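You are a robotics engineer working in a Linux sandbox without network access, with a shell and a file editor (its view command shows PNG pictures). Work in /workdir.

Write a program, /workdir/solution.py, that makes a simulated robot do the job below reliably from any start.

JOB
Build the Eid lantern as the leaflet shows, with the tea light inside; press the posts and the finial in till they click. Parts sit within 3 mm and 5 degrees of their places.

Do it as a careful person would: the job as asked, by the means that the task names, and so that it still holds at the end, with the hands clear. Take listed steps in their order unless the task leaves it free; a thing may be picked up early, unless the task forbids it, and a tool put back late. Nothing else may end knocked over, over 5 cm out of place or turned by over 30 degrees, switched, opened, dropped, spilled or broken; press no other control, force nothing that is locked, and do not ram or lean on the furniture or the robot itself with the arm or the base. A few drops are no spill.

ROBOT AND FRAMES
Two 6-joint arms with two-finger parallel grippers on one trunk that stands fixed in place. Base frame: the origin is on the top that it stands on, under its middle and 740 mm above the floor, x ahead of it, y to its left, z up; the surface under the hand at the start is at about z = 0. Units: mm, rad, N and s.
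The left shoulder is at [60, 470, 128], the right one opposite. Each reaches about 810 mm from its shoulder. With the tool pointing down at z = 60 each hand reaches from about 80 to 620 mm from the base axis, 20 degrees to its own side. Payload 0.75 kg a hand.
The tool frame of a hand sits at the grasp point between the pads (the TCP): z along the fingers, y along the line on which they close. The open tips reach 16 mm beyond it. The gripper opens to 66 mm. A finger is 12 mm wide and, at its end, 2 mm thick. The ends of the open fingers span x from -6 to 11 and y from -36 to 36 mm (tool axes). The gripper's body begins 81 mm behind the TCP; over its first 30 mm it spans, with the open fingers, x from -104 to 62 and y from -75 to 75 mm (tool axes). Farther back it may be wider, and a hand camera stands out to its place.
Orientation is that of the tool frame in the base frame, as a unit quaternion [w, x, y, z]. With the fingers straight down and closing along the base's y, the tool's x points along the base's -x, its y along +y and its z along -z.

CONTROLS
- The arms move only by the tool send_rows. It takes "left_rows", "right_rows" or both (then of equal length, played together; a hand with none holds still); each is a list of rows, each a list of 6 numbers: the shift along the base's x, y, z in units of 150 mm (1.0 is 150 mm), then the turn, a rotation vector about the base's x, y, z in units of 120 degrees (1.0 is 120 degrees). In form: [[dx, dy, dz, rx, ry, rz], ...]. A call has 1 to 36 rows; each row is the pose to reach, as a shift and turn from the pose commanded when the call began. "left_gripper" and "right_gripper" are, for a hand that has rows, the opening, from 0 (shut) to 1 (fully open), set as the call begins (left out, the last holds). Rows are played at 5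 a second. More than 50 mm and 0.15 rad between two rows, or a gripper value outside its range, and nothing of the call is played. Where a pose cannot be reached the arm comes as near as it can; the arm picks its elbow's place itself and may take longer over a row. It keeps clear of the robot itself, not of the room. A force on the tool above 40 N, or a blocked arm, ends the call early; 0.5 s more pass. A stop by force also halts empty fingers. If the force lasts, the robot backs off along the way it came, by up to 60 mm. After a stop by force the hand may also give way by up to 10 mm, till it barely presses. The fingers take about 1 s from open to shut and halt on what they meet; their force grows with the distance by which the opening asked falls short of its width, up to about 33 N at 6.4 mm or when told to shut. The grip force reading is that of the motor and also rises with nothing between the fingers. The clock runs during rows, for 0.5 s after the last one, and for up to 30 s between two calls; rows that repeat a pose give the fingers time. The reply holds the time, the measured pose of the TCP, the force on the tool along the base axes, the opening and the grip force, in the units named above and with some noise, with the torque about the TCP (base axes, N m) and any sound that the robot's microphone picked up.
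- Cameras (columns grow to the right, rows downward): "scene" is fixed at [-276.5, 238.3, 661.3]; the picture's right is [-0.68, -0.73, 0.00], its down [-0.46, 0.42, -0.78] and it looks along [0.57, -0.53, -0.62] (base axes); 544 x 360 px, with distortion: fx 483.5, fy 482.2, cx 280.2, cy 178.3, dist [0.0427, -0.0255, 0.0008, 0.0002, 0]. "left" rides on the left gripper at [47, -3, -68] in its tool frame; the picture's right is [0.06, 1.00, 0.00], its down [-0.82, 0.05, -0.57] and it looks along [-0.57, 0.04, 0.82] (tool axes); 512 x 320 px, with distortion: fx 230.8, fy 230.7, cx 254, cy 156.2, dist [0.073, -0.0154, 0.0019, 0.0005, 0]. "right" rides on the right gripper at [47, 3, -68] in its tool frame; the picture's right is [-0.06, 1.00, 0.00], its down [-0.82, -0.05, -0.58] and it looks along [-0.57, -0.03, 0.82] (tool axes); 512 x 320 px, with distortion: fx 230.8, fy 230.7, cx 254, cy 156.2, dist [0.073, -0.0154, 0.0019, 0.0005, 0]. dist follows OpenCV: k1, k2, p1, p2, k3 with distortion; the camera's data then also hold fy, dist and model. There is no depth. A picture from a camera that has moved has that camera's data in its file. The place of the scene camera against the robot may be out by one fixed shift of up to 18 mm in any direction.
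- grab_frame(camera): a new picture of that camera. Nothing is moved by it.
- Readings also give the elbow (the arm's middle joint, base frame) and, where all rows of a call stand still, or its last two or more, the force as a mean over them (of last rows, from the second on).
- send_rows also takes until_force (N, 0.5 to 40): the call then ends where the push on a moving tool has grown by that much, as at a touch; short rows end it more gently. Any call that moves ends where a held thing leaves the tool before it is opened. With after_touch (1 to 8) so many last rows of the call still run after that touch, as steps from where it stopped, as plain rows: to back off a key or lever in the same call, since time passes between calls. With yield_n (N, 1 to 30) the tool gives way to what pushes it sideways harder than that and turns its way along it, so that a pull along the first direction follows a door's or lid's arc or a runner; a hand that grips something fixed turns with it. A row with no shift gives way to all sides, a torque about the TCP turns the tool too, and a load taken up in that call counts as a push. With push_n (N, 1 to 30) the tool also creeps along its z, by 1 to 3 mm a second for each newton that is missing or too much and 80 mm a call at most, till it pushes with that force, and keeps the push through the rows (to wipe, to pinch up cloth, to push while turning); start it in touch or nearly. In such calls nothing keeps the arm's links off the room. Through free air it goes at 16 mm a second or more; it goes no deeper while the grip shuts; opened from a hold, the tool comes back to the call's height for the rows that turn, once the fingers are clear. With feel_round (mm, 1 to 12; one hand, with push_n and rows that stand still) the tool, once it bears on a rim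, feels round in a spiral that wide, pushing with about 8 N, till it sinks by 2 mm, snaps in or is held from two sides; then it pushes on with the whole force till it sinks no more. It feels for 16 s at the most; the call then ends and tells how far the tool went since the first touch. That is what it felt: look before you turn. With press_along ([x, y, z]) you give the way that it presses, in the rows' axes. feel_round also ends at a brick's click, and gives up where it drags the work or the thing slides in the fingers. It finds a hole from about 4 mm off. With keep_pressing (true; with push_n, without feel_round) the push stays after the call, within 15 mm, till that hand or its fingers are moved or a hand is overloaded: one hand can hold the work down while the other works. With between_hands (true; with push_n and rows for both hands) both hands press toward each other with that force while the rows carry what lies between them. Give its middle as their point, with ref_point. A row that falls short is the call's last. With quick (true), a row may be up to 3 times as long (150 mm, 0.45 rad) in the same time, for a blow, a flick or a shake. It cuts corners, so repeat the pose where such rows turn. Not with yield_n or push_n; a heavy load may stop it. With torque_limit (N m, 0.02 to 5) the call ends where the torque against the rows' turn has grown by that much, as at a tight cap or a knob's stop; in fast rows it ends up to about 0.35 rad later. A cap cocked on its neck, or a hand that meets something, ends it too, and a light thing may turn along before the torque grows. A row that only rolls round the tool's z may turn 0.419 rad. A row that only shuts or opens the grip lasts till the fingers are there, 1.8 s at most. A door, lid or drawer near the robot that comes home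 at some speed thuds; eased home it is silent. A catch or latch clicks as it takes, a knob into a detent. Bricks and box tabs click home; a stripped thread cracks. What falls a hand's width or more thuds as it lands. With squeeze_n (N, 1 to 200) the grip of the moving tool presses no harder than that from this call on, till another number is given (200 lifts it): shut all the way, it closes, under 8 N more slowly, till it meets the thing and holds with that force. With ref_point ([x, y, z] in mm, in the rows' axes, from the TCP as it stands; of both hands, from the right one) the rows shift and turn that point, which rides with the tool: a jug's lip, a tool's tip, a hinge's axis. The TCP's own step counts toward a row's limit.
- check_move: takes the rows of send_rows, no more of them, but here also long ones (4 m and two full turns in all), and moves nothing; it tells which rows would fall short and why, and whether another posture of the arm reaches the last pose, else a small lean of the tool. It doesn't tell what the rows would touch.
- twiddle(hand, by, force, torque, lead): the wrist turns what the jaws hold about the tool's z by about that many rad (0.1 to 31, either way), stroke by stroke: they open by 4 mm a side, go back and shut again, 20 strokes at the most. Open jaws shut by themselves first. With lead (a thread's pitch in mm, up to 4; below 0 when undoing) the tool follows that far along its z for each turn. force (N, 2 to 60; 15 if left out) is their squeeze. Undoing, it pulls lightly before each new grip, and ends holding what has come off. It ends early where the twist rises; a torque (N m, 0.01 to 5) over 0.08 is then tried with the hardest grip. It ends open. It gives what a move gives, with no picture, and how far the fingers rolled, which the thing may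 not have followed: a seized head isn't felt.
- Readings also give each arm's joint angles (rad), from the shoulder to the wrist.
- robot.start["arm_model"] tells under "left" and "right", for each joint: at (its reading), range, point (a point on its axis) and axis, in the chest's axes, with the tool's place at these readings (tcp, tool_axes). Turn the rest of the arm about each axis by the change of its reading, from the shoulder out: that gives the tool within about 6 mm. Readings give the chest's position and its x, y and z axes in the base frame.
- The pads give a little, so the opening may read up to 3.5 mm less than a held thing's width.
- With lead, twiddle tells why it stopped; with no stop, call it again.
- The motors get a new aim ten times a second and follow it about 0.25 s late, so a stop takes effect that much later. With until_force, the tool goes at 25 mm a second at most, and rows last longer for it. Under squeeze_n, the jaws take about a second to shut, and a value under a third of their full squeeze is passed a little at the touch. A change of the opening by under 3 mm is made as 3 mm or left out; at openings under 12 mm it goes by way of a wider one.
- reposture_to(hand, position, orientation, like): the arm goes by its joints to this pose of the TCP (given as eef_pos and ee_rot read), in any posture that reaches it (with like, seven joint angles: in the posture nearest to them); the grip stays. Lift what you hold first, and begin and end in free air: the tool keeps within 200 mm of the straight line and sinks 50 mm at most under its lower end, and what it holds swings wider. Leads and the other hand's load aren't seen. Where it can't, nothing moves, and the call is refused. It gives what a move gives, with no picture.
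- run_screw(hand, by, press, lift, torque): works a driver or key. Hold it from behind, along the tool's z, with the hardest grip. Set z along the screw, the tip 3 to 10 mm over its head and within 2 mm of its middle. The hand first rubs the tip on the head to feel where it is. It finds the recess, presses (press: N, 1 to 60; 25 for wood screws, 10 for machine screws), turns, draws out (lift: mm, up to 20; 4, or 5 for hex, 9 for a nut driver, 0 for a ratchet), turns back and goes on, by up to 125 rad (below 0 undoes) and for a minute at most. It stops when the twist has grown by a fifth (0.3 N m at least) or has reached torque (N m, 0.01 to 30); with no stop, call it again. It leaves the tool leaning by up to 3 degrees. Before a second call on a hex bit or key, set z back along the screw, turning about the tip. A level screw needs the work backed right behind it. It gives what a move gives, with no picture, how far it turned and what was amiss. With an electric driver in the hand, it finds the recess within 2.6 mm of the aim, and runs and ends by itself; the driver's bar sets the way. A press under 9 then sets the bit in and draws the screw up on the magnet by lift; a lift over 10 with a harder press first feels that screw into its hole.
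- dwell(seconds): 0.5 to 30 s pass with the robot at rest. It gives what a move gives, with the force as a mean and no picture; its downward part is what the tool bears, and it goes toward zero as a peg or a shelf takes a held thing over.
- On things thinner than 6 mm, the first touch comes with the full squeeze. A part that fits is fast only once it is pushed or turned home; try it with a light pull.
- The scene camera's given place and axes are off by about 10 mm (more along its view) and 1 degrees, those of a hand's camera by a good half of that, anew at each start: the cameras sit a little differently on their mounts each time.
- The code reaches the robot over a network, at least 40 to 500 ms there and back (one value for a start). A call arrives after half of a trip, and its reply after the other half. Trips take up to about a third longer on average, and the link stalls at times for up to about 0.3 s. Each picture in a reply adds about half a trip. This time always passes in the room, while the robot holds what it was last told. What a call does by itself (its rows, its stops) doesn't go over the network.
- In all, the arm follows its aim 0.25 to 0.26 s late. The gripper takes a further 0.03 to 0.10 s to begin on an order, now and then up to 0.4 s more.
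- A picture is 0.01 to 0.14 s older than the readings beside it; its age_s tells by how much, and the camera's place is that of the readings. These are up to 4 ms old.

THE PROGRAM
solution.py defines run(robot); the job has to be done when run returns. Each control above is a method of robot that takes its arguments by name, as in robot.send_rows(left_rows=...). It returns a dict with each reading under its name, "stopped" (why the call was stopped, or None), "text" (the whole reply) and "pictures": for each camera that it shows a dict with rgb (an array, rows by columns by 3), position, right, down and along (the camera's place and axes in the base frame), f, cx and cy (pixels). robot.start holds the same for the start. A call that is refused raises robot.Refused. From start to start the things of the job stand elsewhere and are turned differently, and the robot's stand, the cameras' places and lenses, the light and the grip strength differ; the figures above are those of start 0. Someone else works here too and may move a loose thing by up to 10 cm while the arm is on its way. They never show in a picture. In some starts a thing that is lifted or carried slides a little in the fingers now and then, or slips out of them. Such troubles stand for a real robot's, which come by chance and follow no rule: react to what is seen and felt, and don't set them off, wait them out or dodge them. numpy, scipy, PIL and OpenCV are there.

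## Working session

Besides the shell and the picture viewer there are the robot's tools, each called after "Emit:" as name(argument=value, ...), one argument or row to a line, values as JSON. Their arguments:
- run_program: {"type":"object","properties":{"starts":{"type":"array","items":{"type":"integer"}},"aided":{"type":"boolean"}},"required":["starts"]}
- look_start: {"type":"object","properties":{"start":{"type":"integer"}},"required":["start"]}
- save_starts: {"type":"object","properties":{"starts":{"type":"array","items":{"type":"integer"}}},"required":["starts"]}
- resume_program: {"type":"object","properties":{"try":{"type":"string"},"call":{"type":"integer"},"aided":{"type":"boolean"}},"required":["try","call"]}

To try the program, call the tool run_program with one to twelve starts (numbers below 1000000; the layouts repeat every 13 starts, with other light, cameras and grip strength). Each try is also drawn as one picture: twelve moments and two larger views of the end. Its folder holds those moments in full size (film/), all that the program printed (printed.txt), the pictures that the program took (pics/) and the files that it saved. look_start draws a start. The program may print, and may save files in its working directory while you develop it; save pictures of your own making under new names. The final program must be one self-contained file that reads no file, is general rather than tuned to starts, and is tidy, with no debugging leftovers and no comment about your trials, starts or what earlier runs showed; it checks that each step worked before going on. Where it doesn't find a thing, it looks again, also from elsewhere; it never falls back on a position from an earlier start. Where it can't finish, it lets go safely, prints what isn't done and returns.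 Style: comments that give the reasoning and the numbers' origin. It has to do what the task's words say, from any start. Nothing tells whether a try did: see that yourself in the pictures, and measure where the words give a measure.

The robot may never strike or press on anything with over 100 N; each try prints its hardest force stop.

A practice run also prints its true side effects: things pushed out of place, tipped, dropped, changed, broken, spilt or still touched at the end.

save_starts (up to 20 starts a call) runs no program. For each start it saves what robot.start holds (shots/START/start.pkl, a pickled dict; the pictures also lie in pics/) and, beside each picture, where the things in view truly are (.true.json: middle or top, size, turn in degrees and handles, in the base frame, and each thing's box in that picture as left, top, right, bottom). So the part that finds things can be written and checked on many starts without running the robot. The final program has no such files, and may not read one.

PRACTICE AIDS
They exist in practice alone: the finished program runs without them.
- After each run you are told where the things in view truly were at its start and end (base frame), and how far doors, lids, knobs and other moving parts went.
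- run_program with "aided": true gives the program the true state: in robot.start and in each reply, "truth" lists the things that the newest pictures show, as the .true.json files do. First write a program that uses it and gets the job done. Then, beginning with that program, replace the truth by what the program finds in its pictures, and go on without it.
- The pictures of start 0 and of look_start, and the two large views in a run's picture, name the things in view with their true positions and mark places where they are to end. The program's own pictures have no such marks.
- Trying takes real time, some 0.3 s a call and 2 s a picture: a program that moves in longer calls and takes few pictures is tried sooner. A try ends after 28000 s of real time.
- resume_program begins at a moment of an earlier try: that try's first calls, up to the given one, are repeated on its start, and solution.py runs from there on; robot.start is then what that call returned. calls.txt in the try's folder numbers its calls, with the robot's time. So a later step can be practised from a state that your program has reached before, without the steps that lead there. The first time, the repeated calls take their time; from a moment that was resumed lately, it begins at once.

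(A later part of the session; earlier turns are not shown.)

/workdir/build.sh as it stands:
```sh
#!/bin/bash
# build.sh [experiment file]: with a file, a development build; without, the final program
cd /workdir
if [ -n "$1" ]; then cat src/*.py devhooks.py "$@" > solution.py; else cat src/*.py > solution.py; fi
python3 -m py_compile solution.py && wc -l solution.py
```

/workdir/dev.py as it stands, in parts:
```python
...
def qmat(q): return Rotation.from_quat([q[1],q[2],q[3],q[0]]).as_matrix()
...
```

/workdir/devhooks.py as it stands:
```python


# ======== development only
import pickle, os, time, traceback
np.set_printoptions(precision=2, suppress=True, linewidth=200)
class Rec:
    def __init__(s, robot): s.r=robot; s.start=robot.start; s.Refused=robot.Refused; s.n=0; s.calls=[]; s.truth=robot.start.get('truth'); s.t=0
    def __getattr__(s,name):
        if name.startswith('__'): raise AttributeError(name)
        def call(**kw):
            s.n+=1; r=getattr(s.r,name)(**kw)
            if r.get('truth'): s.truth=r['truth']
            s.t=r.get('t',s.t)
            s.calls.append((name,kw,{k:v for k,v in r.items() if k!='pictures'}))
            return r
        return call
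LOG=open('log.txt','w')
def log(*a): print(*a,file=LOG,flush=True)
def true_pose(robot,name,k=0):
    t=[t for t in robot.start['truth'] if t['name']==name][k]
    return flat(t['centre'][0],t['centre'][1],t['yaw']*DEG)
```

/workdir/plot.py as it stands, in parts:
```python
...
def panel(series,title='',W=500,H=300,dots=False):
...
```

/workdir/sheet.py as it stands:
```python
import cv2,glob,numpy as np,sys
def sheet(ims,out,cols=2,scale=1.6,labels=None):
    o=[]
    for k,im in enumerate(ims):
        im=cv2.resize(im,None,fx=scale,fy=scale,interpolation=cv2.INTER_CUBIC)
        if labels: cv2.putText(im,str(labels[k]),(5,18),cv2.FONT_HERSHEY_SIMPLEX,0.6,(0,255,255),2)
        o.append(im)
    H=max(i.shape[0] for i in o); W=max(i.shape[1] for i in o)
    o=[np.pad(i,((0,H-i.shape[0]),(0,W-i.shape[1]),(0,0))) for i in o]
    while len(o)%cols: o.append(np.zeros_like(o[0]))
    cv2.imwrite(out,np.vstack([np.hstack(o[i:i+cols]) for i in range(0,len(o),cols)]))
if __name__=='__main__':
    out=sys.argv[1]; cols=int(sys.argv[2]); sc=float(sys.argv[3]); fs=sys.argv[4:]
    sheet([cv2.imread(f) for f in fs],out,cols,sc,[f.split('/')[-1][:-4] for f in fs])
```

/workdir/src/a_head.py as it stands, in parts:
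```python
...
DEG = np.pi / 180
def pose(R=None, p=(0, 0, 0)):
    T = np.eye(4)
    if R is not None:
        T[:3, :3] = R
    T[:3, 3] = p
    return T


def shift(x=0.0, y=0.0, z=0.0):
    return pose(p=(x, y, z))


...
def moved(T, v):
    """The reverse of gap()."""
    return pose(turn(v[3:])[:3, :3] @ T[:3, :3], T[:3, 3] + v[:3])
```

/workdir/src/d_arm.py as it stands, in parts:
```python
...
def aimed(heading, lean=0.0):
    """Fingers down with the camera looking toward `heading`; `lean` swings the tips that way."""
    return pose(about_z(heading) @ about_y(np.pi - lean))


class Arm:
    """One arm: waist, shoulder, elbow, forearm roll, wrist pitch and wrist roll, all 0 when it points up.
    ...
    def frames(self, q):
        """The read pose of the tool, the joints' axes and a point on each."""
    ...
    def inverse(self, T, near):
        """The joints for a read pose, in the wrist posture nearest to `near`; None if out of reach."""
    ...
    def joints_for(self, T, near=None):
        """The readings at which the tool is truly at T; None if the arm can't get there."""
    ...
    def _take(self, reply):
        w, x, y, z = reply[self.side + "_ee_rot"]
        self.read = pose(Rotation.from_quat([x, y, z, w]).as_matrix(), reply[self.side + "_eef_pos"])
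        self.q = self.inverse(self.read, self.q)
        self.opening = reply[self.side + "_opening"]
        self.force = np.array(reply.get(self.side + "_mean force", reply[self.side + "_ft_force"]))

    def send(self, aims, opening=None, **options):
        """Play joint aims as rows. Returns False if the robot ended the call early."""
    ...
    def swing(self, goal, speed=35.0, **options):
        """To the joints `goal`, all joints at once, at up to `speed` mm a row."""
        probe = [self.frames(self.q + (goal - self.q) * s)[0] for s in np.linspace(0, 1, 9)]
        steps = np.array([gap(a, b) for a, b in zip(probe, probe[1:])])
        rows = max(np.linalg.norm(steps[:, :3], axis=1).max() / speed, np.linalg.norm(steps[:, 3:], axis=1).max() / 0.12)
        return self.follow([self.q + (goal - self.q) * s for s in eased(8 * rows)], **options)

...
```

```bash
cd /workdir && cat x_press.py && cat dev.py plot.py && head -c 5000 runs/006_start0/log.txt && ls runs/006_start0 && head -20 runs/006_start0/calls.txt | cut -c1-300
```

```text
def run(robot):
    robot=Rec(robot)
    R=Arm(robot,'right'); L=Arm(robot,'left')
    R.errors[:6]=np.array([-1.39,-0.15,0.08,3.16,0.47,0.48])*DEG
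    def rep(tag,A=R): log(tag,'t %.1f'%robot.t,'p',A.tool()[:3,3],'lag',(A.q-A.aim)*1e3,'F',A.force,'M',A.reply[A.side+'_wrist_torque'],A.stopped)
    L.swing(L.joints_for(shift(300,420,250)@aimed(0))); rep('left',L)
    T=shift(230,-200,120)@aimed(1.0); q=R.joints_for(T); P=R.frames(q)[0]
    x,y,z,w=Rotation.from_matrix(P[:3,:3]).as_quat()
    r=robot.reposture_to(hand='right',position=P[:3,3].tolist(),orientation=[w,x,y,z]); R._take(r); R.reply=r; R.aim=q; rep('repost'); log(r['text'])
    R.grip(0,6)
    rng=np.random.default_rng(1)
    for k in range(5):
        T=shift(*(np.array([300,-200,150])+rng.uniform(-60,60,3)*[1,1,.3]))@aimed(rng.uniform(0,1.5))
        pts=[(37,0,95),(-37,0,95)]
        R.swing(R.joints_for(T)); ms=[R.miss(T,pts)]
        for i in range(7): R.straight(T); ms.append(R.miss(T,pts))
        log('settle',np.array(ms),R.lag[1]*1e3,R.lag[-1]*1e3)
        ms=[]
        for i in range(4):
            T=shift(z=-2.5)@T; R.straight(T); ms.append((apply(R.tool(),pts)-apply(T,pts)).ravel())
        log(np.array(ms))
    T=shift(240,-190,40)@aimed(1.0); R.swing(R.joints_for(shift(z=60)@T)); R.straight(T); R.settle(T)
    for z in (25,20,17,15,14,13,12,11,10):
        R.straight(shift(z=z-40)@T); rep('down %d'%z)
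    a0=R.aim.copy(); lev=R.levers(R.q,apply(R.tool(),FINGERTIP)); log('levers',lev,'q',R.q)
    for d in ([0,.02,.02,0,0,0],[0,.04,.04,0,0,0],[0,.06,.04,0,0,0],[0,.06,.06,0,0,0],[0,.08,.06,0,0,0],[0,.08,.08,0,0,0],[.03,.08,.08,0,0,0],[0,.08,.08,0,0,0],[0,.08,.08,0,.03,0],[0,.08,.08,0,0,0],[0,.08,.08,.04,0,0],[0,.08,.08,0,0,0],[0,.04,.04,0,0,0],[0]*6):
        R.send(R._filled([a0+d])+[a0+d]*3); rep(str(d))
    R.straight(shift(z=60)@T); rep('up')
    pickle.dump(robot.calls,open('calls.pkl','wb'))
import glob, pickle, sys, json
for f in sorted(glob.glob('/workdir/src/*.py')):
    exec(compile(open(f).read(), f, 'exec'))
np.set_printoptions(precision=2, suppress=True, linewidth=200)
from sheet import sheet
def qmat(q): return Rotation.from_quat([q[1],q[2],q[3],q[0]]).as_matrix()
def draw(fit, pic, scale=3, crop=None, gamma=0.75):
    im=(255*np.clip(pic.rgb/255,0,1)**gamma).astype(np.uint8)[:,:,::-1]
    im=cv2.resize(im,None,fx=scale,fy=scale,interpolation=cv2.INTER_CUBIC)
    for i,m in fit.marks.items():
        if m.picture is not pic or not len(m.points): continue
        T=fit.items[i][2]
        g,w=m.choose(T,1.5); uv=pic.project(apply(T,m.points))
        for p,ww in zip(uv,w):
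            c=tuple(int(v) for v in ((p+0.5)*scale-0.5)*16)
            cv2.circle(im,c,16,(0,255,0) if ww>0.15 else (0,0,255),-1,cv2.LINE_AA,4)
    if crop is not None:
        x0,y0,x1,y1=[int(c*scale) for c in crop]; im=im[y0:y1,x0:x1]
    return im
def resid(fit):
    out=[]
    for i,m in fit.marks.items():
        T=fit.items[i][2]; g,w=m.choose(T,1.5); r=g-m.offsets(T); k=w>0.15
        out.append(r[k])
    r=np.concatenate(out); return float(np.sqrt(np.mean(r**2))) if len(r) else 0
import cv2,numpy as np
COL=[(200,60,0),(0,0,220),(0,150,0),(150,0,150),(0,140,200),(90,90,90)]
def panel(series,title='',W=500,H=300,dots=False):
    im=np.full((H,W,3),255,np.uint8)
    xs=np.concatenate([s[0] for s in series]); ys=np.concatenate([s[1] for s in series])
    x0,x1,y0,y1=xs.min(),xs.max()+1e-9,ys.min(),ys.max()+1e-9
    f=lambda x,y:(int(45+(x-x0)/(x1-x0)*(W-55)),int(H-20-(y-y0)/(y1-y0)*(H-40)))
    for y in np.linspace(y0,y1,5):
        cv2.line(im,f(x0,y),f(x1,y),(225,)*3); cv2.putText(im,'%.1f'%y,(2,f(x0,y)[1]+4),0,0.4,(0,0,0))
    for x in np.linspace(x0,x1,5): cv2.putText(im,'%.1f'%x,(f(x,y0)[0]-25,H-4),0,0.4,(0,0,0))
    for k,(x,y) in enumerate(series):
        P=[f(a,b) for a,b in zip(x,y)]
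        if not dots:
            for a,b in zip(P,P[1:]): cv2.line(im,a,b,COL[k%6],1,cv2.LINE_AA)
        for a in P: cv2.circle(im,a,2,COL[k%6],-1)
    cv2.putText(im,title,(60,14),0,0.5,(0,0,0)); return im
def save(panels,out,cols=3):
    while len(panels)%cols: panels.append(np.full_like(panels[0],255))
    cv2.imwrite(out,np.vstack([np.hstack(panels[i:i+cols]) for i in range(0,len(panels),cols)]))
left t 4.5 p [299.  419.5 259.6] lag [  7.51   8.66 -17.42  -9.66  22.09   6.42] F [ 2.5 -0.2  1.7] M [0.03, 0.01, 0.09] None
repost t 6.3 p [ 231.02 -201.24  118.61] lag [-5.4   5.16 -0.9   1.06  3.67  9.31] F [0.4 0.6 1.3] M [-0.01, 0.05, -0.04] None
t: 6.3
left_eef_pos: [298.9, 419.5, 259.5]
left_ee_rot: [0.001, 0.0, 1.0, -0.011]
left_ft_force: [0.9, -0.8, 1.0]
left_wrist_torque: [0.02, 0.01, 0.05]
left_opening: 66.0
left_grip_force: 0.1
left_joint angles: [0.19, -0.379, 0.0, 1.847, 0.021, 1.667, 0.192]
left_elbow: [6.1, 480.9, 429.1]
right_eef_pos: [234.3, -200.6, 118.4]
right_ee_rot: [0.012, -0.496, 0.868, -0.022]
right_ft_force: [0.4, 0.6, 1.3]
right_wrist_torque: [-0.01, 0.05, -0.04]
right_opening: 66.0
right_grip_force: 0.1
right_joint angles: [1.028, -0.054, 0.0, 2.012, -0.054, 1.187, 0.009]
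right_elbow: [82.1, -432.9, 431.1]
chest position: [0.0, 0.1, 128.1]
chest axes: [[1.0, 0.0, 0.0], [0.0, 1.0, 0.0], [0.0, 0.0, 1.0]]
settle [4.91 4.06 4.89 1.72 3.96 3.32 2.9  1.86] [-6.54  6.16  3.04 -7.47  0.76 -0.89] [ 6.27 27.04 14.21  2.13  3.56  9.33]
[[-0.6   2.01  0.01 -0.93  2.06  0.29]
 [ 1.72 -0.92  1.32  1.41 -0.87  1.11]
 [-0.7   0.28 -0.85 -0.13  0.19 -0.7 ]
 [ 1.52 -1.23  0.73  1.9  -1.29  0.5 ]]
settle [1.77 1.59 1.84 2.41 1.78 1.14 1.21 2.12] [-6.57  1.96  7.51 -8.75 -1.35 -3.82] [ 4.92 16.4  18.35  0.85  2.06  2.71]
[[-1.9   2.12  1.28 -1.73  1.88  1.14]
 [ 2.33 -0.78 -0.2   2.34 -0.8  -0.15]
 [-1.04  1.66 -2.38 -0.98  1.58 -2.29]
 [ 0.32 -0.97  0.08  0.34 -1.    0.03]]
settle [1.77 2.08 2.51 1.85 2.19 3.49 1.47 1.58] [-6.71  6.26 -2.49 -1.35  1.86 -5.06] [ 6.33 21.81 15.68  8.25  7.5   0.65]
[[ 1.35 -0.46 -0.54  1.46 -0.57 -0.27]
 [-0.99  0.07 -0.82 -0.85 -0.06 -0.64]
 [ 0.45 -2.9  -0.48  0.12 -2.59 -0.99]
 [-0.93  2.11  0.41 -0.97  2.14  0.25]]
settle [3.03 3.12 3.64 2.48 1.32 2.31 2.38 2.51] [-4.61  6.11 -3.44 -5.24  0.55 -1.04] [ 7.99 19.77 13.74  4.36  7.34  5.4 ]
[[ 0.27 -0.73 -1.81  0.07 -0.48 -1.83]
 [-1.4   0.04 -0.34 -1.1  -0.34 -0.61]
 [ 1.72 -0.29 -0.13  1.84 -0.45  0.34]
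 [-1.37  1.27 -0.08 -1.32  1.22 -0.37]]
settle [3.02 1.84 2.98 2.22 1.31 2.4  3.31 2.17] [-4.74  6.75 -0.38 -6.3  -2.35 -3.89] [ 4.52 22.59 15.62  3.3   4.77  6.74]
[[ 0.31  0.02  0.47  0.2   0.29  0.79]
 [-1.65  0.87 -0.79 -1.57  0.68 -1.34]
 [ 2.08 -0.61 -0.6   2.05 -0.54 -0.04]
 [-1.   -0.26  0.24 -0.96 -0.34  0.1 ]]
down 25 t 93.8 p [ 240.11 -189.97   24.87] lag [ 0.92  7.23 -1.34 -1.92  1.57 -5.6 ] F [ 0.7 -0.6  0.4] M [-0.03, -0.02, 0.05] None
down 20 t 95.0 p [ 240.09 -189.95   20.06] lag [-7.56  6.87 -1.07  5.45  0.78  2.53] F [0.1 1.6 1.5] M [-0.02, 0.05, -0.08] None
down 17 t 96.3 p [ 238.57 -190.     16.32] lag [2.17 7.61 0.85 1.64 0.43 1.15] F [-0.2  1.2  0.8] M [0.04, 0.01, -0.02] None
down 15 t 97.5 p [ 241.37 -190.38   15.82] lag [ 2.71  5.5   0.49  0.93  0.48 -5.92] F [-0.1  0.5  1. ] M [-0.06, 0.03, 0.01] None
down 14 t 98.8 p [ 241.19 -190.41   15.27] lag [  0.4    2.83  -0.84 -11.72   3.87  -2.81] F [ 0.9 -1.8  4.7] M [-0.01, -0.03, 0.08] None
down 13 t 100.0 p [ 241.21 -190.3    15.28] lag [-11.01  -2.46  -3.14 -12.43   9.47   2.66] F [ 1.3 -4.  10.2] M [-0.11, 0.0, 0.02] None
down 12 t 101.2 p [ 241.31 -190.3    15.28] lag [-14.47  -9.97  -6.63 -13.14  18.45   3.06] F [ 0.9 -5.6 22.1] M [-0.31, 0.13, -0.03] None
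down 11 t 102.4 p [ 241.21 -190.3    15.18] lag [-17.68 -19.74 -10.79 -13.87  30.37   3.76] F [ -1.  -10.1  31.6] M [-0.49, 0.25, 0.04] None
down 10 t 103.7 p [ 239.82 -189.66   15.34] lag [0. 0. 0. 0. 0. 0.] F [ 0.  -0.6 -0.2] M [0.01, 0.03, 0.04] stopped in row 2 (right hand): the force on the tool passed its limit at 44 N (the readings are from after the stop); the commanded pose is now the measured one
levers [[-276.72  177.64    0.  ]
 [ -65.   -107.56 -328.71]
 [-212.91 -352.3  -220.08]
 [-140.82   78.18   -6.65]
 [-102.49 -185.88    4.26]
 [  -5.21    3.92   -0.28]] q [ 1.03  0.17  2.13 -0.06  0.83 -0.01]
[0, 0.02, 0.02, 0, 0, 0] t 105.2 p [ 239.83 -189.64   15.26] lag [ -1.06 -20.26 -19.23   2.32  -1.5    0.17] F [ 0.89  2.29 14.32] M [-0.17, 0.1, 0.05] None
[0, 0.04, 0.04, 0, 0, 0] t 106.9 p [ 239.77 -189.63   15.27] lag [ -2.35 -42.32 -36.22   5.62  -6.25  -3.22] F [ 2.02  4.54 29.96] M [-0.23, 0.16, 0.02] None
[0, 0.06, 0.04, 0, 0, 0] t 108.2 p [ 239.97 -189.73   15.37] lag [0. 0. 0. 0. 0. 0.] F [-0.15  4.31 37.21] M [0.0, 0.03, -0.03] stopped in row 3 (right hand): the force on the tool passed its limit at 44 N (the readings are from after the stop); the commanded pose is now the measured one
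[0, 0.06, 0.06, 0, 0, 0] t 109.7 p [ 239.86 -189.8    15.32] lag [0. 0. 0. 0. 0. 0.] F [ 4.56  7.99 33.83] M [0.01, 0.02, 0.02] stopped in row 4 (right hand): the force on the tool passed its limit at 44 N (the readings are from after the stop); the commanded pose is now the measured one
[0, 0.08, 0.06, 0, 0, 0] t 111.2 p [ 239.86 -189.8    15.32] lag [0. 0. 0. 0. 0. 0.] F [ 1.91  4.96 39.02] M [0.01, 0.06, 0.01] stopped in row 4 (right hand): the force on the tool passed its limit at calls.pkl
calls.txt
film
film.png
log.txt
pics
printed.txt
solution.py
1 4.5 s send_rows
2 6.3 s reposture_to
3 9.2 s send_rows
4 11.4 s send_rows
5 12.6 s send_rows
6 13.8 s send_rows
7 15.0 s send_rows
8 16.2 s send_rows
9 17.4 s send_rows
10 18.6 s send_rows
11 19.8 s send_rows
12 21.1 s send_rows
13 22.2 s send_rows
14 23.4 s send_rows
15 24.6 s send_rows
16 27.5 s send_rows
17 28.7 s send_rows
18 29.9 s send_rows
19 31.1 s send_rows
20 32.3 s send_rows
```

View /workdir/start0/pics/000_scene.png

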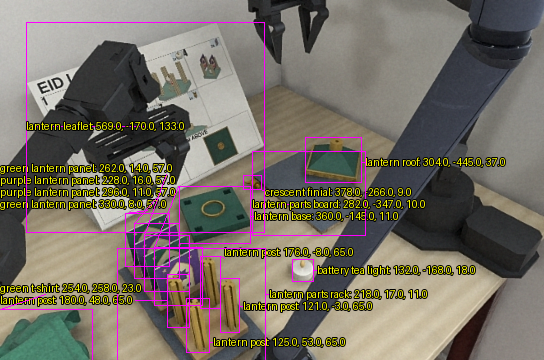

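```bash
cd /workdir && cat > m_lag.py <<'E'
from dev import *
calls=pickle.load(open('runs/006_start0/calls.pkl','rb'))
st=pickle.load(open('shots/0/start.pkl','rb'))
class Rb: start=st
A=Arm(Rb,'right')
cmd=None; prev=None
np.set_printoptions(precision=1)
for n,(name,kw,r) in enumerate(calls[:42]):
    if name=='reposture_to':
        cmd=pose(qmat(kw['orientation']),kw['position'])
    elif name=='send_rows' and 'right_rows' in kw:
        cmd=moved(cmd,np.array(kw['right_rows'][-1])*np.repeat([150,120*DEG],3))
    if cmd is None: continue
    A._take(r); aim=A.inverse(cmd,A.q); q=A.q.copy()
    ja=np.delete(r['right_joint angles'],2)
    if prev is not None:
        print(n,len(kw.get('right_rows',[])),'dAim',(aim-prev[0])*1e3,'dq',(q-prev[1])*1e3,'lag',(q-aim)*1e3, 'q-ja',(q-ja)*1e3)
    prev=aim,q
E
python3 m_lag.py
```

```text
2 6 dAim [0. 0. 0. 0. 0. 0.] dq [ 0.3  1.5  2.3 -2.8 -0.3 -5.8] lag [-5.1  6.7  1.4 -1.7  3.4  3.6] q-ja [-0.1  0.1 -0.9  1.1 -0.1  0.9]
3 7 dAim [ -85.3  260.7 -404.4   12.   139.2 -507.3] dq [ -74.4  257.1 -385.1   12.1  131.5 -499.5] lag [ 5.8  3.  20.7 -1.6 -4.3 11.4] q-ja [ 0.4 -0.8 -0.   0.2  0.4  1.4]
4 2 dAim [ 14.9 -42.   26.3 -27.1 -14.2  -5.4] dq [  2.1 -19.1   7.9 -23.7  -8.4  -8.9] lag [-7.  26.   2.4  1.8  1.6  7.9] q-ja [-0.5 -0.9  0.9  1.5 -1.  -0.5]
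5 2 dAim [-14.   26.9   0.   22.9   7.4  13. ] dq [-0.2 10.2  0.  15.6 11.  -1.4] lag [ 6.7  9.3  2.4 -5.6  5.2 -6.5] q-ja [-0.8  0.3  0.9  1.1 -0.  -1.9]
6 2 dAim [ -0.6 -26.    0.  -11.9 -12.6   4.9] dq [ -1.   -5.8   1.   -6.3 -12.1  10.8] lag [ 6.3 29.5  3.5  0.   5.6 -0.6] q-ja [-0.7  0.5  2.  -0.2 -2.1  1.9]
7 2 dAim [ -0.   -1.4 -17.9  13.6   5.1 -14.8] dq [-1.6 -3.  -7.6 11.3  3.7 -6.4] lag [ 4.7 28.  13.8 -2.3  4.3  7.8] q-ja [-0.4  0.6 -0.6 -0.8  1.6  1.5]
8 2 dAim [ 13.6  20.3  20.3 -16.9  -4.2   9. ] dq [  0.7  -1.8   5.7 -13.1  -5.2  -1.4] lag [-8.2  5.8 -0.7  1.6  3.3 -2.6] q-ja [ 0.3 -1.2  2.1 -1.9 -1.5  1.2]
9 2 dAim [ 1.3  3.4  1.1 15.4  6.6  1.9] dq [ 3.   3.   5.  11.3  4.   3.1] lag [-6.5  5.4  3.2 -2.5  0.8 -1.4] q-ja [ 0.4 -0.3  0.2  1.4  0.5  1.2]
10 2 dAim [-14.7   0.4 -15.4 -15.1  -0.  -10.2] dq [ -1.9   1.2  -4.3 -10.5   3.5   0.6] lag [ 6.3  6.2 14.2  2.1  4.2  9.3] q-ja [-0.6  0.9 -1.2  0.9  0.9  1.8]
11 2 dAim [  0.    1.4  17.3  14.6 -10.9  -1.8] dq [  0.1   4.2   1.7  11.5 -10.7  -8.1] lag [ 6.4  9.  -1.4 -0.9  4.4  3. ] q-ja [-0.5  0.1  0.5  0.4  0.2 -1.3]
12 2 dAim [  0.  -19.6  10.1 -16.2  -8.6  12.1] dq [ -0.   -1.1   6.4 -12.7  -4.5   3.6] lag [ 6.3 27.5 -5.1  2.6  8.4 -5.5] q-ja [ 1.5 -1.  -0.1 -2.3 -1.3  2.3]
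13 2 dAim [ -0.   21.2   9.2  15.7 -11.8   2.7] dq [ -1.7   2.9  11.4  10.4 -14.5   7.6] lag [ 4.7  9.3 -2.9 -2.8  5.7 -0.7] q-ja [-0.2 -0.   1.3  1.1  0.2 -0.2]
14 2 dAim [ 13.    1.9   3.3 -13.8  -5.1  -9.6] dq [  1.1   1.6   1.6 -10.7  -2.8   1.4] lag [-7.3  9.  -4.7  0.4  8.  10.4] q-ja [ 0.9  0.6  0.9 -0.6 -0.6  2.2]
15 10 dAim [ -67.3 -251.7  182.    15.8   56.8  757.4] dq [ -55.1 -236.5  187.4   13.2   45.7  740.6] lag [ 4.9 24.2  0.7 -2.2 -3.2 -6.4] q-ja [-0.2 -0.9  1.3 -1.4 -2.   1.9]
16 2 dAim [ 14.   21.9 -22.  -16.4   5.3   7.6] dq [-0.1  6.2 -8.3 -9.7  5.9  2. ] lag [ -9.2   8.5  14.4   4.4  -2.6 -12. ] q-ja [ 1.7  0.3  0.  -0.1 -1.1  3.9]
17 2 dAim [  1.3 -19.4  17.4  12.6  -8.9   5.6] dq [ 4.  -6.5  7.1  4.5 -7.8 13.9] lag [-6.4 21.5  4.1 -3.6 -1.5 -3.7] q-ja [ 0.7  0.8  0.1  0.4 -0.9  1.8]
18 2 dAim [-14.5  17.7 -15.8 -11.2  10.5 -15.6] dq [-3.1  2.  -3.5 -8.  11.1 -6. ] lag [ 5.   5.8 16.4 -0.4 -0.9  5.8] q-ja [ 0.6 -1.1  1.6 -0.5 -3.8 -1.2]
19 2 dAim [-0.   1.6 -0.7 16.  -6.7 -2.3] dq [-0.4  0.9 -2.2 12.6 -2.  -1.4] lag [ 4.6  5.2 15.  -3.8  3.9  6.7] q-ja [ 0.2 -0.2 -0.6 -2.   1.2  1.4]
20 2 dAim [ 11.9   0.7  12.6 -15.8  -1.9  -0.9] dq [-0.6  2.3  1.  -7.4 -3.5 -5. ] lag [-7.8  6.8  3.4  4.5  2.2  2.7] q-ja [-0.4 -0.9  0.4 -0.4 -0.3  1.4]
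21 2 dAim [  1.3 -16.1   0.4  10.9   4.6  10.7] dq [ 2.6 -5.4  3.8  3.5 -0.4  4.3] lag [-6.6 17.5  6.8 -2.9 -2.8 -3.8] q-ja [ 0.2 -1.3  1.2 -2.  -0.7  3.7]
22 2 dAim [-12.8  15.6 -12.4 -11.8   2.    0. ] dq [-1.3  0.1 -0.8 -8.   3.4 -0.2] lag [ 4.9  2.  18.3  0.8 -1.4 -4. ] q-ja [-1.1 -1.3  2.4  0.  -2.3  0.5]
23 2 dAim [  0.    5.6  14.7  15.4 -13.1   0. ] dq [-1.1  5.2  0.3 16.6 -6.4  0.4] lag [ 3.8  1.5  3.9  2.   5.3 -3.7] q-ja [-0.2 -1.1  2.6  0.6 -1.7  0.8]
24 2 dAim [ 11.5   2.4   9.9 -20.3 -11.5  -0. ] dq [  1.    6.7   5.5 -18.5 -10.1   1.6] lag [-6.8  5.7 -0.4  3.8  6.8 -2. ] q-ja [ 0.7  0.6  1.2  0.1 -1.8  0.5]
25 2 dAim [  0.  -14.   10.5  17.4  -9.7  -6.7] dq [  0.2  -1.1  17.4  14.1 -20.6  -2.4] lag [-6.5 18.6  6.4  0.5 -4.1  2.2] q-ja [-1.  -0.5  2.5  0.2 -3.4  0. ]
26 2 dAim [  0.   13.6 -12.3 -16.    5.4   6.7] dq [  1.8   1.2  -1.  -11.6   4.9   4.1] lag [-4.8  6.2 17.7  4.9 -4.7 -0.3] q-ja [ 0.7  0.6  1.6 -2.4 -1.5  4.1]
27 3 dAim [-172.9  -63.2   44.4   14.8   15.7 -363.3] dq [-163.7  -48.4   28.7    3.    15.6 -357. ] lag [ 4.4 20.9  2.1 -7.  -4.7  6. ] q-ja [ 0.  -0.8  0.3 -1.4 -1.9  1.2]
28 2 dAim [12.1 -2.3  4.3  2.3  0.  -1.6] dq [ 0.1 -2.7  4.8  8.5  3.5 -3.9] lag [-7.5 20.5  2.6 -0.8 -1.2  3.7] q-ja [ 0.1 -0.6  0.1 -1.9  0.7  1.3]
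29 2 dAim [  0.   13.8 -14.5 -15.8  -2.8   7.1] dq [  0.1  -0.2   0.  -14.4  -3.7   1.2] lag [-7.4  6.5 17.2  0.6 -2.1 -2.2] q-ja [ 0.3 -0.7  0.1 -0.3 -2.   2.5]
30 2 dAim [ 0.   0.6 -0.6 17.8  0.   1.2] dq [-0.4 -0.1 -0.1 15.1 -0.5 -3.4] lag [-7.8  5.8 17.6 -2.1 -2.5 -6.8] q-ja [-0.2 -0.8  2.   0.7 -2.5 -0.9]
31 2 dAim [  0.3   0.7  -0.4 -16.5   3.    4.5] dq [  0.9   0.2  -0.8 -14.4   3.2   6.2] lag [-7.3  5.4 17.3  0.  -2.3 -5.1] q-ja [-1.3 -0.6  1.2  0.4 -0.3 -0.7]
32 2 dAim [ 0.   0.5  0.  17.1 -5.4 -9.3] dq [ 0.7 -0.5 -0.  18.3 -3.3 -3.7] lag [-6.5  4.4 17.2  1.2 -0.2  0.5] q-ja [-0.5 -1.1  3.2  0.6 -2.5 -0.4]
33 2 dAim [-11.9   1.   -0.  -20.4   3.5   8.2] dq [  0.4   2.4  -3.5 -16.3   4.3   1.6] lag [ 5.8  5.7 13.8  5.3  0.6 -6.1] q-ja [-0.1  0.3  0.7  0.3 -1.3  1.2]
34 2 dAim [ -1.4 -15.7  14.8  15.1  -6.4   0.4] dq [-0.9  0.4 -1.5  8.5  0.5  1.5] lag [ 6.3 21.8 -2.5 -1.4  7.5 -5.1] q-ja [ 1.   0.7 -0.7 -0.2 -0.8  0.7]
35 2 dAim [ -0.5   0.   11.6 -12.6 -12.4  -6.8] dq [ -1.8  -0.8  14.2  -6.1 -17.9   0.6] lag [ 5.1 21.   0.1  5.1  2.   2.3] q-ja [ 0.2 -0.1 -0.5 -0.3  0.3  1.3]
36 2 dAim [13.4 17.9  3.7 12.7 -2.9 -1.6] dq [-0.3 -0.4 10.2  7.1 -7.9 -1.7] lag [-8.7  2.7  6.6 -0.5 -3.   2.2] q-ja [-0.1 -0.5  1.6 -0.2 -0.6 -0.5]
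37 2 dAim [  1.6   5.7   0.  -13.6  -3.3   0. ] dq [  2.2   7.    0.8 -12.6   0.3  -3.1] lag [-8.1  4.   7.4  0.4  0.6 -0.9] q-ja [ 1.1 -0.4  2.4 -0.8 -2.3  0.4]
38 2 dAim [-13.4   0.9   5.8  18.2 -12.    6.9] dq [-0.5  5.6 -1.4 16.4 -7.3  0.6] lag [ 4.8  8.7  0.2 -1.4  5.3 -7.2] q-ja [ 0.5  1.2 -0.9 -0.4 -0.6  0.9]
39 6 dAim [ 244.7  158.5 -186.5  -17.4   17.3  361.5] dq [ 236.4  151.3 -164.2  -17.3   12.2  367.9] lag [-3.4  1.5 22.5 -1.3  0.2 -0.9] q-ja [-1.   0.5  0.8  0.4 -0.4  1.8]
40 2 dAim [-17.5   7.2  -6.   19.1  -9.7 -15. ] dq [ -9.7   9.9 -10.7  19.4  -8.   -8.4] lag [ 4.4  4.1 17.8 -1.   1.9  5.8] q-ja [ 0.3 -1.7  2.2 -1.3 -3.4  2.5]
41 2 dAim [ 14.4 -14.7  17.7 -19.5   7.5   9.3] dq [  1.5   0.3   2.  -17.7   4.9  -0.1] lag [-8.5 19.   2.1  0.8 -0.7 -3.6] q-ja [-0.2 -1.4  2.1  0.1 -2.5  2.4]
```

```bash
cd /workdir && ls runs/005_start0 && cat runs/005_start0/solution.py | tail -60 && cat kin.py | head -40
```

```text
calls.txt
film
film.png
log.pkl
pics
printed.txt
solution.py
import numpy as np, pickle, os
from scipy.spatial.transform import Rotation as Rot

def quat(q): return Rot.from_quat([q[1],q[2],q[3],q[0]])
def run(robot):
    s=robot.start
    cmd={h:[np.array(s[h+'_eef_pos']),quat(s[h+'_ee_rot'])] for h in ('left','right')}
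    DOWN=Rot.from_matrix(np.diag([-1.,1,-1]))
    log=[]; pics=[]
    def move(h,p,R,hold=2,tag='',**kw):
        p0,R0=cmd[h]; p=np.array(p,float)
        rv=(R*R0.inv()).as_rotvec()
        n=int(max(1,np.ceil(np.linalg.norm(p-p0)/30),np.ceil(np.linalg.norm(rv)/0.12)))
        rows=[list((p-p0)*k/n/150)+list(rv*k/n/np.radians(120)) for k in range(1,n+1)]
        rows+=rows[-1:]*hold
        r=robot.send_rows(**{h+'_rows':rows},**kw)
        cmd[h]=[p,R]
        log.append((tag,h,p,R.as_matrix(),r))
        return r
    def ori(yaw,pitch): return Rot.from_euler('z',yaw,degrees=True)*Rot.from_euler('y',-pitch,degrees=True)*DOWN
    def snap(h,tag):
        g=robot.grab_frame(camera=h); pics.append((tag,log[-1],g))
    move('left',[330,480,200],ori(30,0))
    for o in (1,0.75,0.5,0.25,0.1,0):
        move('left',*cmd['left'],hold=4,left_gripper=o); snap('left','finger')
    move('right',[200,-250,250],ori(60,0))
    move('right',[130,-250,130],ori(140,-10))
    for o in (1,0.75,0.5,0.25,0.1,0):
        move('right',*cmd['right'],hold=4,right_gripper=o); snap('right','finger')
    move('right',[200,-250,250],ori(60,0),right_gripper=1)
    p=np.array([360.,-145,140]); R=ori(30,0)
    move('right',p,R,hold=0,tag='creep')
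    for k in range(8):
        r=robot.dwell(seconds=1.0); log.append(('creep','right',p,R.as_matrix(),r))
    for ax in range(3):
        for d in [1,2,3,4,5,6,7,8,7,6,5,4,3,2,1,0,-1,-2,-3,-4,0]:
            move('right',p+np.eye(3)[ax]*d*1.5,R,hold=1,tag='ax%d'%ax)
    B=np.array([360,-145,20.])
    rng=np.random.default_rng(0)
    for k in range(24):
        R=ori(rng.uniform(-60,130),rng.uniform(-25,10)); d=rng.uniform(130,260)
        move('right',B-R.apply([rng.uniform(-50,-15),rng.uniform(-50,50),d]),R,tag='view'); snap('right','view')
    pickle.dump((s,log,pics),open('log.pkl','wb'))
import numpy as np
from scipy.spatial.transform import Rotation as Rot
J=[0,1,3,4,5,6]
class Kin:
    def __init__(s,start,h):
        m=start['arm_model'][h]; c=np.array(start['chest position'])
        s.q0=np.array(m['at'])[J]; s.pt=np.array(m['point'])[J]+c; s.ax=np.array(m['axis'])[J]; s.ax/=np.linalg.norm(s.ax,axis=1)[:,None]
        s.T0=np.eye(4); s.T0[:3,:3]=Rot.from_matrix(np.array(m['tool_axes']).T).as_matrix(); s.T0[:3,3]=np.array(m['tcp'])+c
    def fk(s,q,jac=False):
        T=np.eye(4); A=[];P=[]
        for i in range(6):
            A.append(T[:3,:3]@s.ax[i]); P.append(T[:3,:3]@s.pt[i]+T[:3,3])
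            E=np.eye(4); E[:3,:3]=Rot.from_rotvec(s.ax[i]*(q[i]-s.q0[i])).as_matrix(); E[:3,3]=s.pt[i]-E[:3,:3]@s.pt[i]
            T=T@E
        T=T@s.T0
        if jac:
            A=np.array(A);P=np.array(P)
            return T,np.vstack([np.cross(A,T[:3,3]-P).T,A.T])
        return T
    def ik(s,T,q):
        q=np.array(q,float)
        for _ in range(30):
            F,Jm=s.fk(q,True)
            e=np.r_[T[:3,3]-F[:3,3],Rot.from_matrix(T[:3,:3]@F[:3,:3].T).as_rotvec()]
            q=q+np.clip(np.linalg.solve(Jm,e),-.3,.3)
            if abs(e).max()<1e-7: break
        return q
def mk(p,R):
    T=np.eye(4);T[:3,:3]=R;T[:3,3]=p;return T
def quat(q): return Rot.from_quat([q[1],q[2],q[3],q[0]]).as_matrix()
```

```bash
cd /workdir && cat > x_joint.py <<'E'
def run(robot):
    robot=Rec(robot)
    R=Arm(robot,'right'); L=Arm(robot,'left')
    L.swing(L.joints_for(shift(300,420,250)@aimed(0)))
    T=shift(360,-160,210)@aimed(0.9); q=R.joints_for(T); P=R.frames(q)[0]
    x,y,z,w=Rotation.from_matrix(P[:3,:3]).as_quat()
    r=robot.reposture_to(hand='right',position=P[:3,3].tolist(),orientation=[w,x,y,z]); R._take(r); R.aim=q
    out=[]
    def go(tag,aims):
        R.send(aims); out.append((tag,R.aim.copy(),{k:v for k,v in R.reply.items() if k.startswith('right') or k=='t'}))
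    for name,mask in (('a',np.array([1,0,1,0,0,1.])),('b',np.array([0,1.5,0,0.6,0.8,0]))):
        for d in list(range(0,26,2))+list(range(22,-16,-2))+list(range(-12,2,2)):
            go(name,[q+mask*d*1e-3]*2)
    rng=np.random.default_rng(0)
    amp=np.array([14,22,18,8,10,20])*1e-3
    for k in range(6):
        go('kick',[q+rng.choice([-1,1],6)*0.025]*2)
        go('plain',[q]*3)
        go('wait',[q]*10)
        go('kick',[q+rng.choice([-1,1],6)*0.025]*2)
        go('dither',[q+amp*(-1)**(i//2)*(1-(i//2)/9) for i in range(18)]+[q]*2)
    pickle.dump(out,open('out.pkl','wb'))
E
./build.sh x_joint.py
```

```text
718 solution.py
```

Emit:
run_program(
  starts=[0],
  aided=true,
)

```text
start 0: the program ran to its end; ended at 170 s after 110 calls; force stops 0; side effects: none; picture: runs/007_start0/film.png
truly, at the start (base frame, mm): lantern base middle [360.0, -145.0, 11.0], turned -20.0 degrees; green lantern panel middle [330.0, 8.0, 57.0], turned -94.0 degrees; purple lantern panel middle [296.0, 11.0, 57.0], turned -94.0 degrees; purple lantern panel middle [228.0, 16.0, 57.0], turned -94.0 degrees; green lantern panel middle [262.0, 14.0, 57.0], turned -94.0 degrees; battery tea light middle [132.0, -168.0, 18.0], turned -154.0 degrees; lantern roof middle [304.0, -445.0, 37.0], turned -145.0 degrees; lantern post middle [125.0, 53.0, 65.0], turned -94.0 degrees; lantern post middle [121.0, -3.0, 65.0], turned -94.0 degrees; lantern post middle [180.0, 48.0, 65.0], turned -94.0 degrees; lantern post middle [176.0, -8.0, 65.0], turned -94.0 degrees; crescent finial middle [378.0, -266.0, 9.0], turned 87.0 degrees; lantern parts rack middle [218.0, 17.0, 11.0], turned -94.0 degrees; green t-shirt middle [254.0, 258.0, 23.0], its own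 corners (two of the hem, then the upper outer ends) [[165.0, 238.0, 2.0], [235.0, 179.0, 15.0], [309.0, 170.0, 11.0], [219.0, 359.0, 1.0]], the middle of its top edge [361.0, 225.0, 14.0], 24% lying open; lantern parts board middle [282.0, -347.0, 10.0], turned -95.0 degrees; lantern leaflet middle [569.0, -170.0, 133.0], turned -90.0 degrees
truly, at the end (base frame, mm): lantern base middle [360.0, -145.0, 11.0], turned -20.0 degrees; green lantern panel middle [330.0, 8.0, 57.0], turned -94.0 degrees; purple lantern panel middle [296.0, 11.0, 57.0], turned -94.0 degrees; purple lantern panel middle [228.0, 16.0, 57.0], turned -94.0 degrees; green lantern panel middle [262.0, 14.0, 57.0], turned -94.0 degrees; battery tea light middle [132.0, -168.0, 18.0], turned -154.0 degrees; lantern roof middle [304.0, -445.0, 37.0], turned -145.0 degrees; lantern post middle [125.0, 53.0, 65.0], turned -94.0 degrees; lantern post middle [121.0, -3.0, 65.0], turned -94.0 degrees; lantern post middle [180.0, 48.0, 65.0], turned -94.0 degrees; lantern post middle [176.0, -8.0, 65.0], turned -94.0 degrees; crescent finial middle [378.0, -266.0, 9.0], turned 87.0 degrees; lantern leaflet middle [569.0, -170.0, 133.0], turned -90.0 degrees; lantern parts board middle [282.0, -347.0, 10.0], turned -95.0 degrees; green t-shirt middle [254.0, 258.0, 23.0], its own corners (two of the hem, then the upper outer ends) [[165.0, 238.0, 2.0], [235.0, 179.0, 15.0], [309.0, 170.0, 11.0], [219.0, 359.0, 1.0]], the middle of its top edge [361.0, 225.0, 14.0], 24% lying open; lantern parts rack middle [218.0, 17.0, 11.0], turned -94.0 degrees
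```

```bash
cd /workdir && cat > m_joint.py <<'E'
from dev import *
import plot
out=pickle.load(open('runs/007_start0/out.pkl','rb'))
st=pickle.load(open('shots/0/start.pkl','rb'))
class Rb: start=st
A=Arm(Rb,'right')
def est(r,useja=True):
    A._take(r); q=A.q.copy(); ja=np.delete(r['right_joint angles'],2)
    T,ax,pt=A.frames(q)
    J=np.vstack([np.cross(ax,T[:3,3]-pt).T/0.06, ax.T/0.7e-3, np.eye(6)/0.55e-3])
    e=np.r_[np.zeros(6),(ja-q)/0.55e-3]
    return q+np.linalg.lstsq(J,e,rcond=None)[0],q,ja
q0=out[0][1]
E_=[est(o[2]) for o in out]; Q=np.array([e[0] for e in E_]); AIM=np.array([o[1] for o in out]); tags=np.array([o[0] for o in out])
print('q-ja std',np.std([e[1]-e[2] for e in E_],0)*1e3,'mean',np.mean([e[1]-e[2] for e in E_],0)*1e3)
P=[]
for j in range(6):
    k=tags==('a' if j in (0,2,5) else 'b'); k2=tags==('b' if j in (0,2,5) else 'a')
    P.append(plot.panel([((AIM[k,j]-q0[j])*1e3,(Q[k,j]-q0[j])*1e3)],'joint %d'%j))
for j in range(6):
    k=(tags=='a')|(tags=='b')
    P.append(plot.panel([(np.arange(k.sum()),(Q[k,j]-AIM[k,j])*1e3)],'lag %d'%j,H=200))
cv2.imwrite('tmp/a.png',np.vstack([np.hstack(P[i:i+3]) for i in range(0,12,3)]))
np.set_printoptions(precision=1)
for t in ('kick','plain','wait','dither'): print(t); print((Q-AIM)[tags==t][:8]*1e3)
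print(np.array([o[2]['right_eef_pos'] for o in out if o[0]=='dither']))
print(np.array([o[2]['right_eef_pos'] for o in out if o[0]=='wait']))
E
python3 m_joint.py
```

```text
q-ja std [0.76 0.99 1.18 1.1  1.34 0.93] mean [-0.23 -0.72  1.44  0.35 -1.42  0.31]
kick
[[-6.4  8.9  1.1 -2.8  5.4  4.7]
 [ 7.2 34.9 13.  -4.3 -1.3 -5.4]
 [-5.9  7.3 -4.  -3.2  2.6 -5.2]
 [-7.5  8.4 10.7 -2.6  6.8 -2.5]
 [ 8.5  2.8  2.  -0.1  0.1 -1.3]
 [-2.5 28.8 10.8 -0.4  8.9 -2. ]
 [ 6.4 25.2 22.7  1.   3.8  4.2]
 [ 3.1 21.6 21.4 -3.9  0.6 -6.6]]
plain
[[ 4.2 31.3 14.9 -2.1 -0.3 -6.1]
 [ 3.  29.5 13.1  3.6 10.1  3.1]
 [-4.9 28.  11.3 -3.8  8.   9.6]
 [-6.5  5.2  1.1 -1.8  3.7 -9.3]
 [-2.6 25.6 20.8 -1.8 -3.7  3. ]
 [ 3.5 28.  14.  -1.8  6.5 -6.3]]
wait
[[ 3.2 30.1 13.9 -2.5  0.2 -6.5]
 [ 3.  28.8 11.   3.3  9.9  3.1]
 [-4.5 27.1  9.4 -3.4  8.5  9. ]
 [-5.8  6.3  1.5 -2.2  5.9 -7.8]
 [-2.1 25.2 19.2 -2.1 -4.   2.2]
 [ 3.1 27.8 11.6 -2.   6.6 -5.5]]
dither
[[ 0.7 16.5  7.6 -0.2  1.1  0.3]
 [ 2.1 19.2  6.   1.2  2.1 -0.4]
 [-0.9 17.1  6.   0.6  0.7 -2.8]
 [-2.6 25.   1.3 -1.9  3.9 -2.8]
 [-1.6 15.  12.6  1.9 -1.1 -2.4]
 [-0.4 13.5  8.6  0.8  1.  -2.6]]
[[ 359.5 -160.2  200.6]
 [ 359.1 -159.3  199.9]
 [ 360.2 -160.2  200.8]
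 [ 361.7 -160.4  198.8]
 [ 359.4 -161.   199.8]
 [ 359.4 -160.6  201.6]]
[[ 358.9 -159.9  192.9]
 [ 357.2 -160.1  194.4]
 [ 360.8 -163.   195.6]
 [ 361.4 -162.8  206.8]
 [ 360.1 -161.8  193.4]
 [ 358.2 -160.5  194.6]]
```

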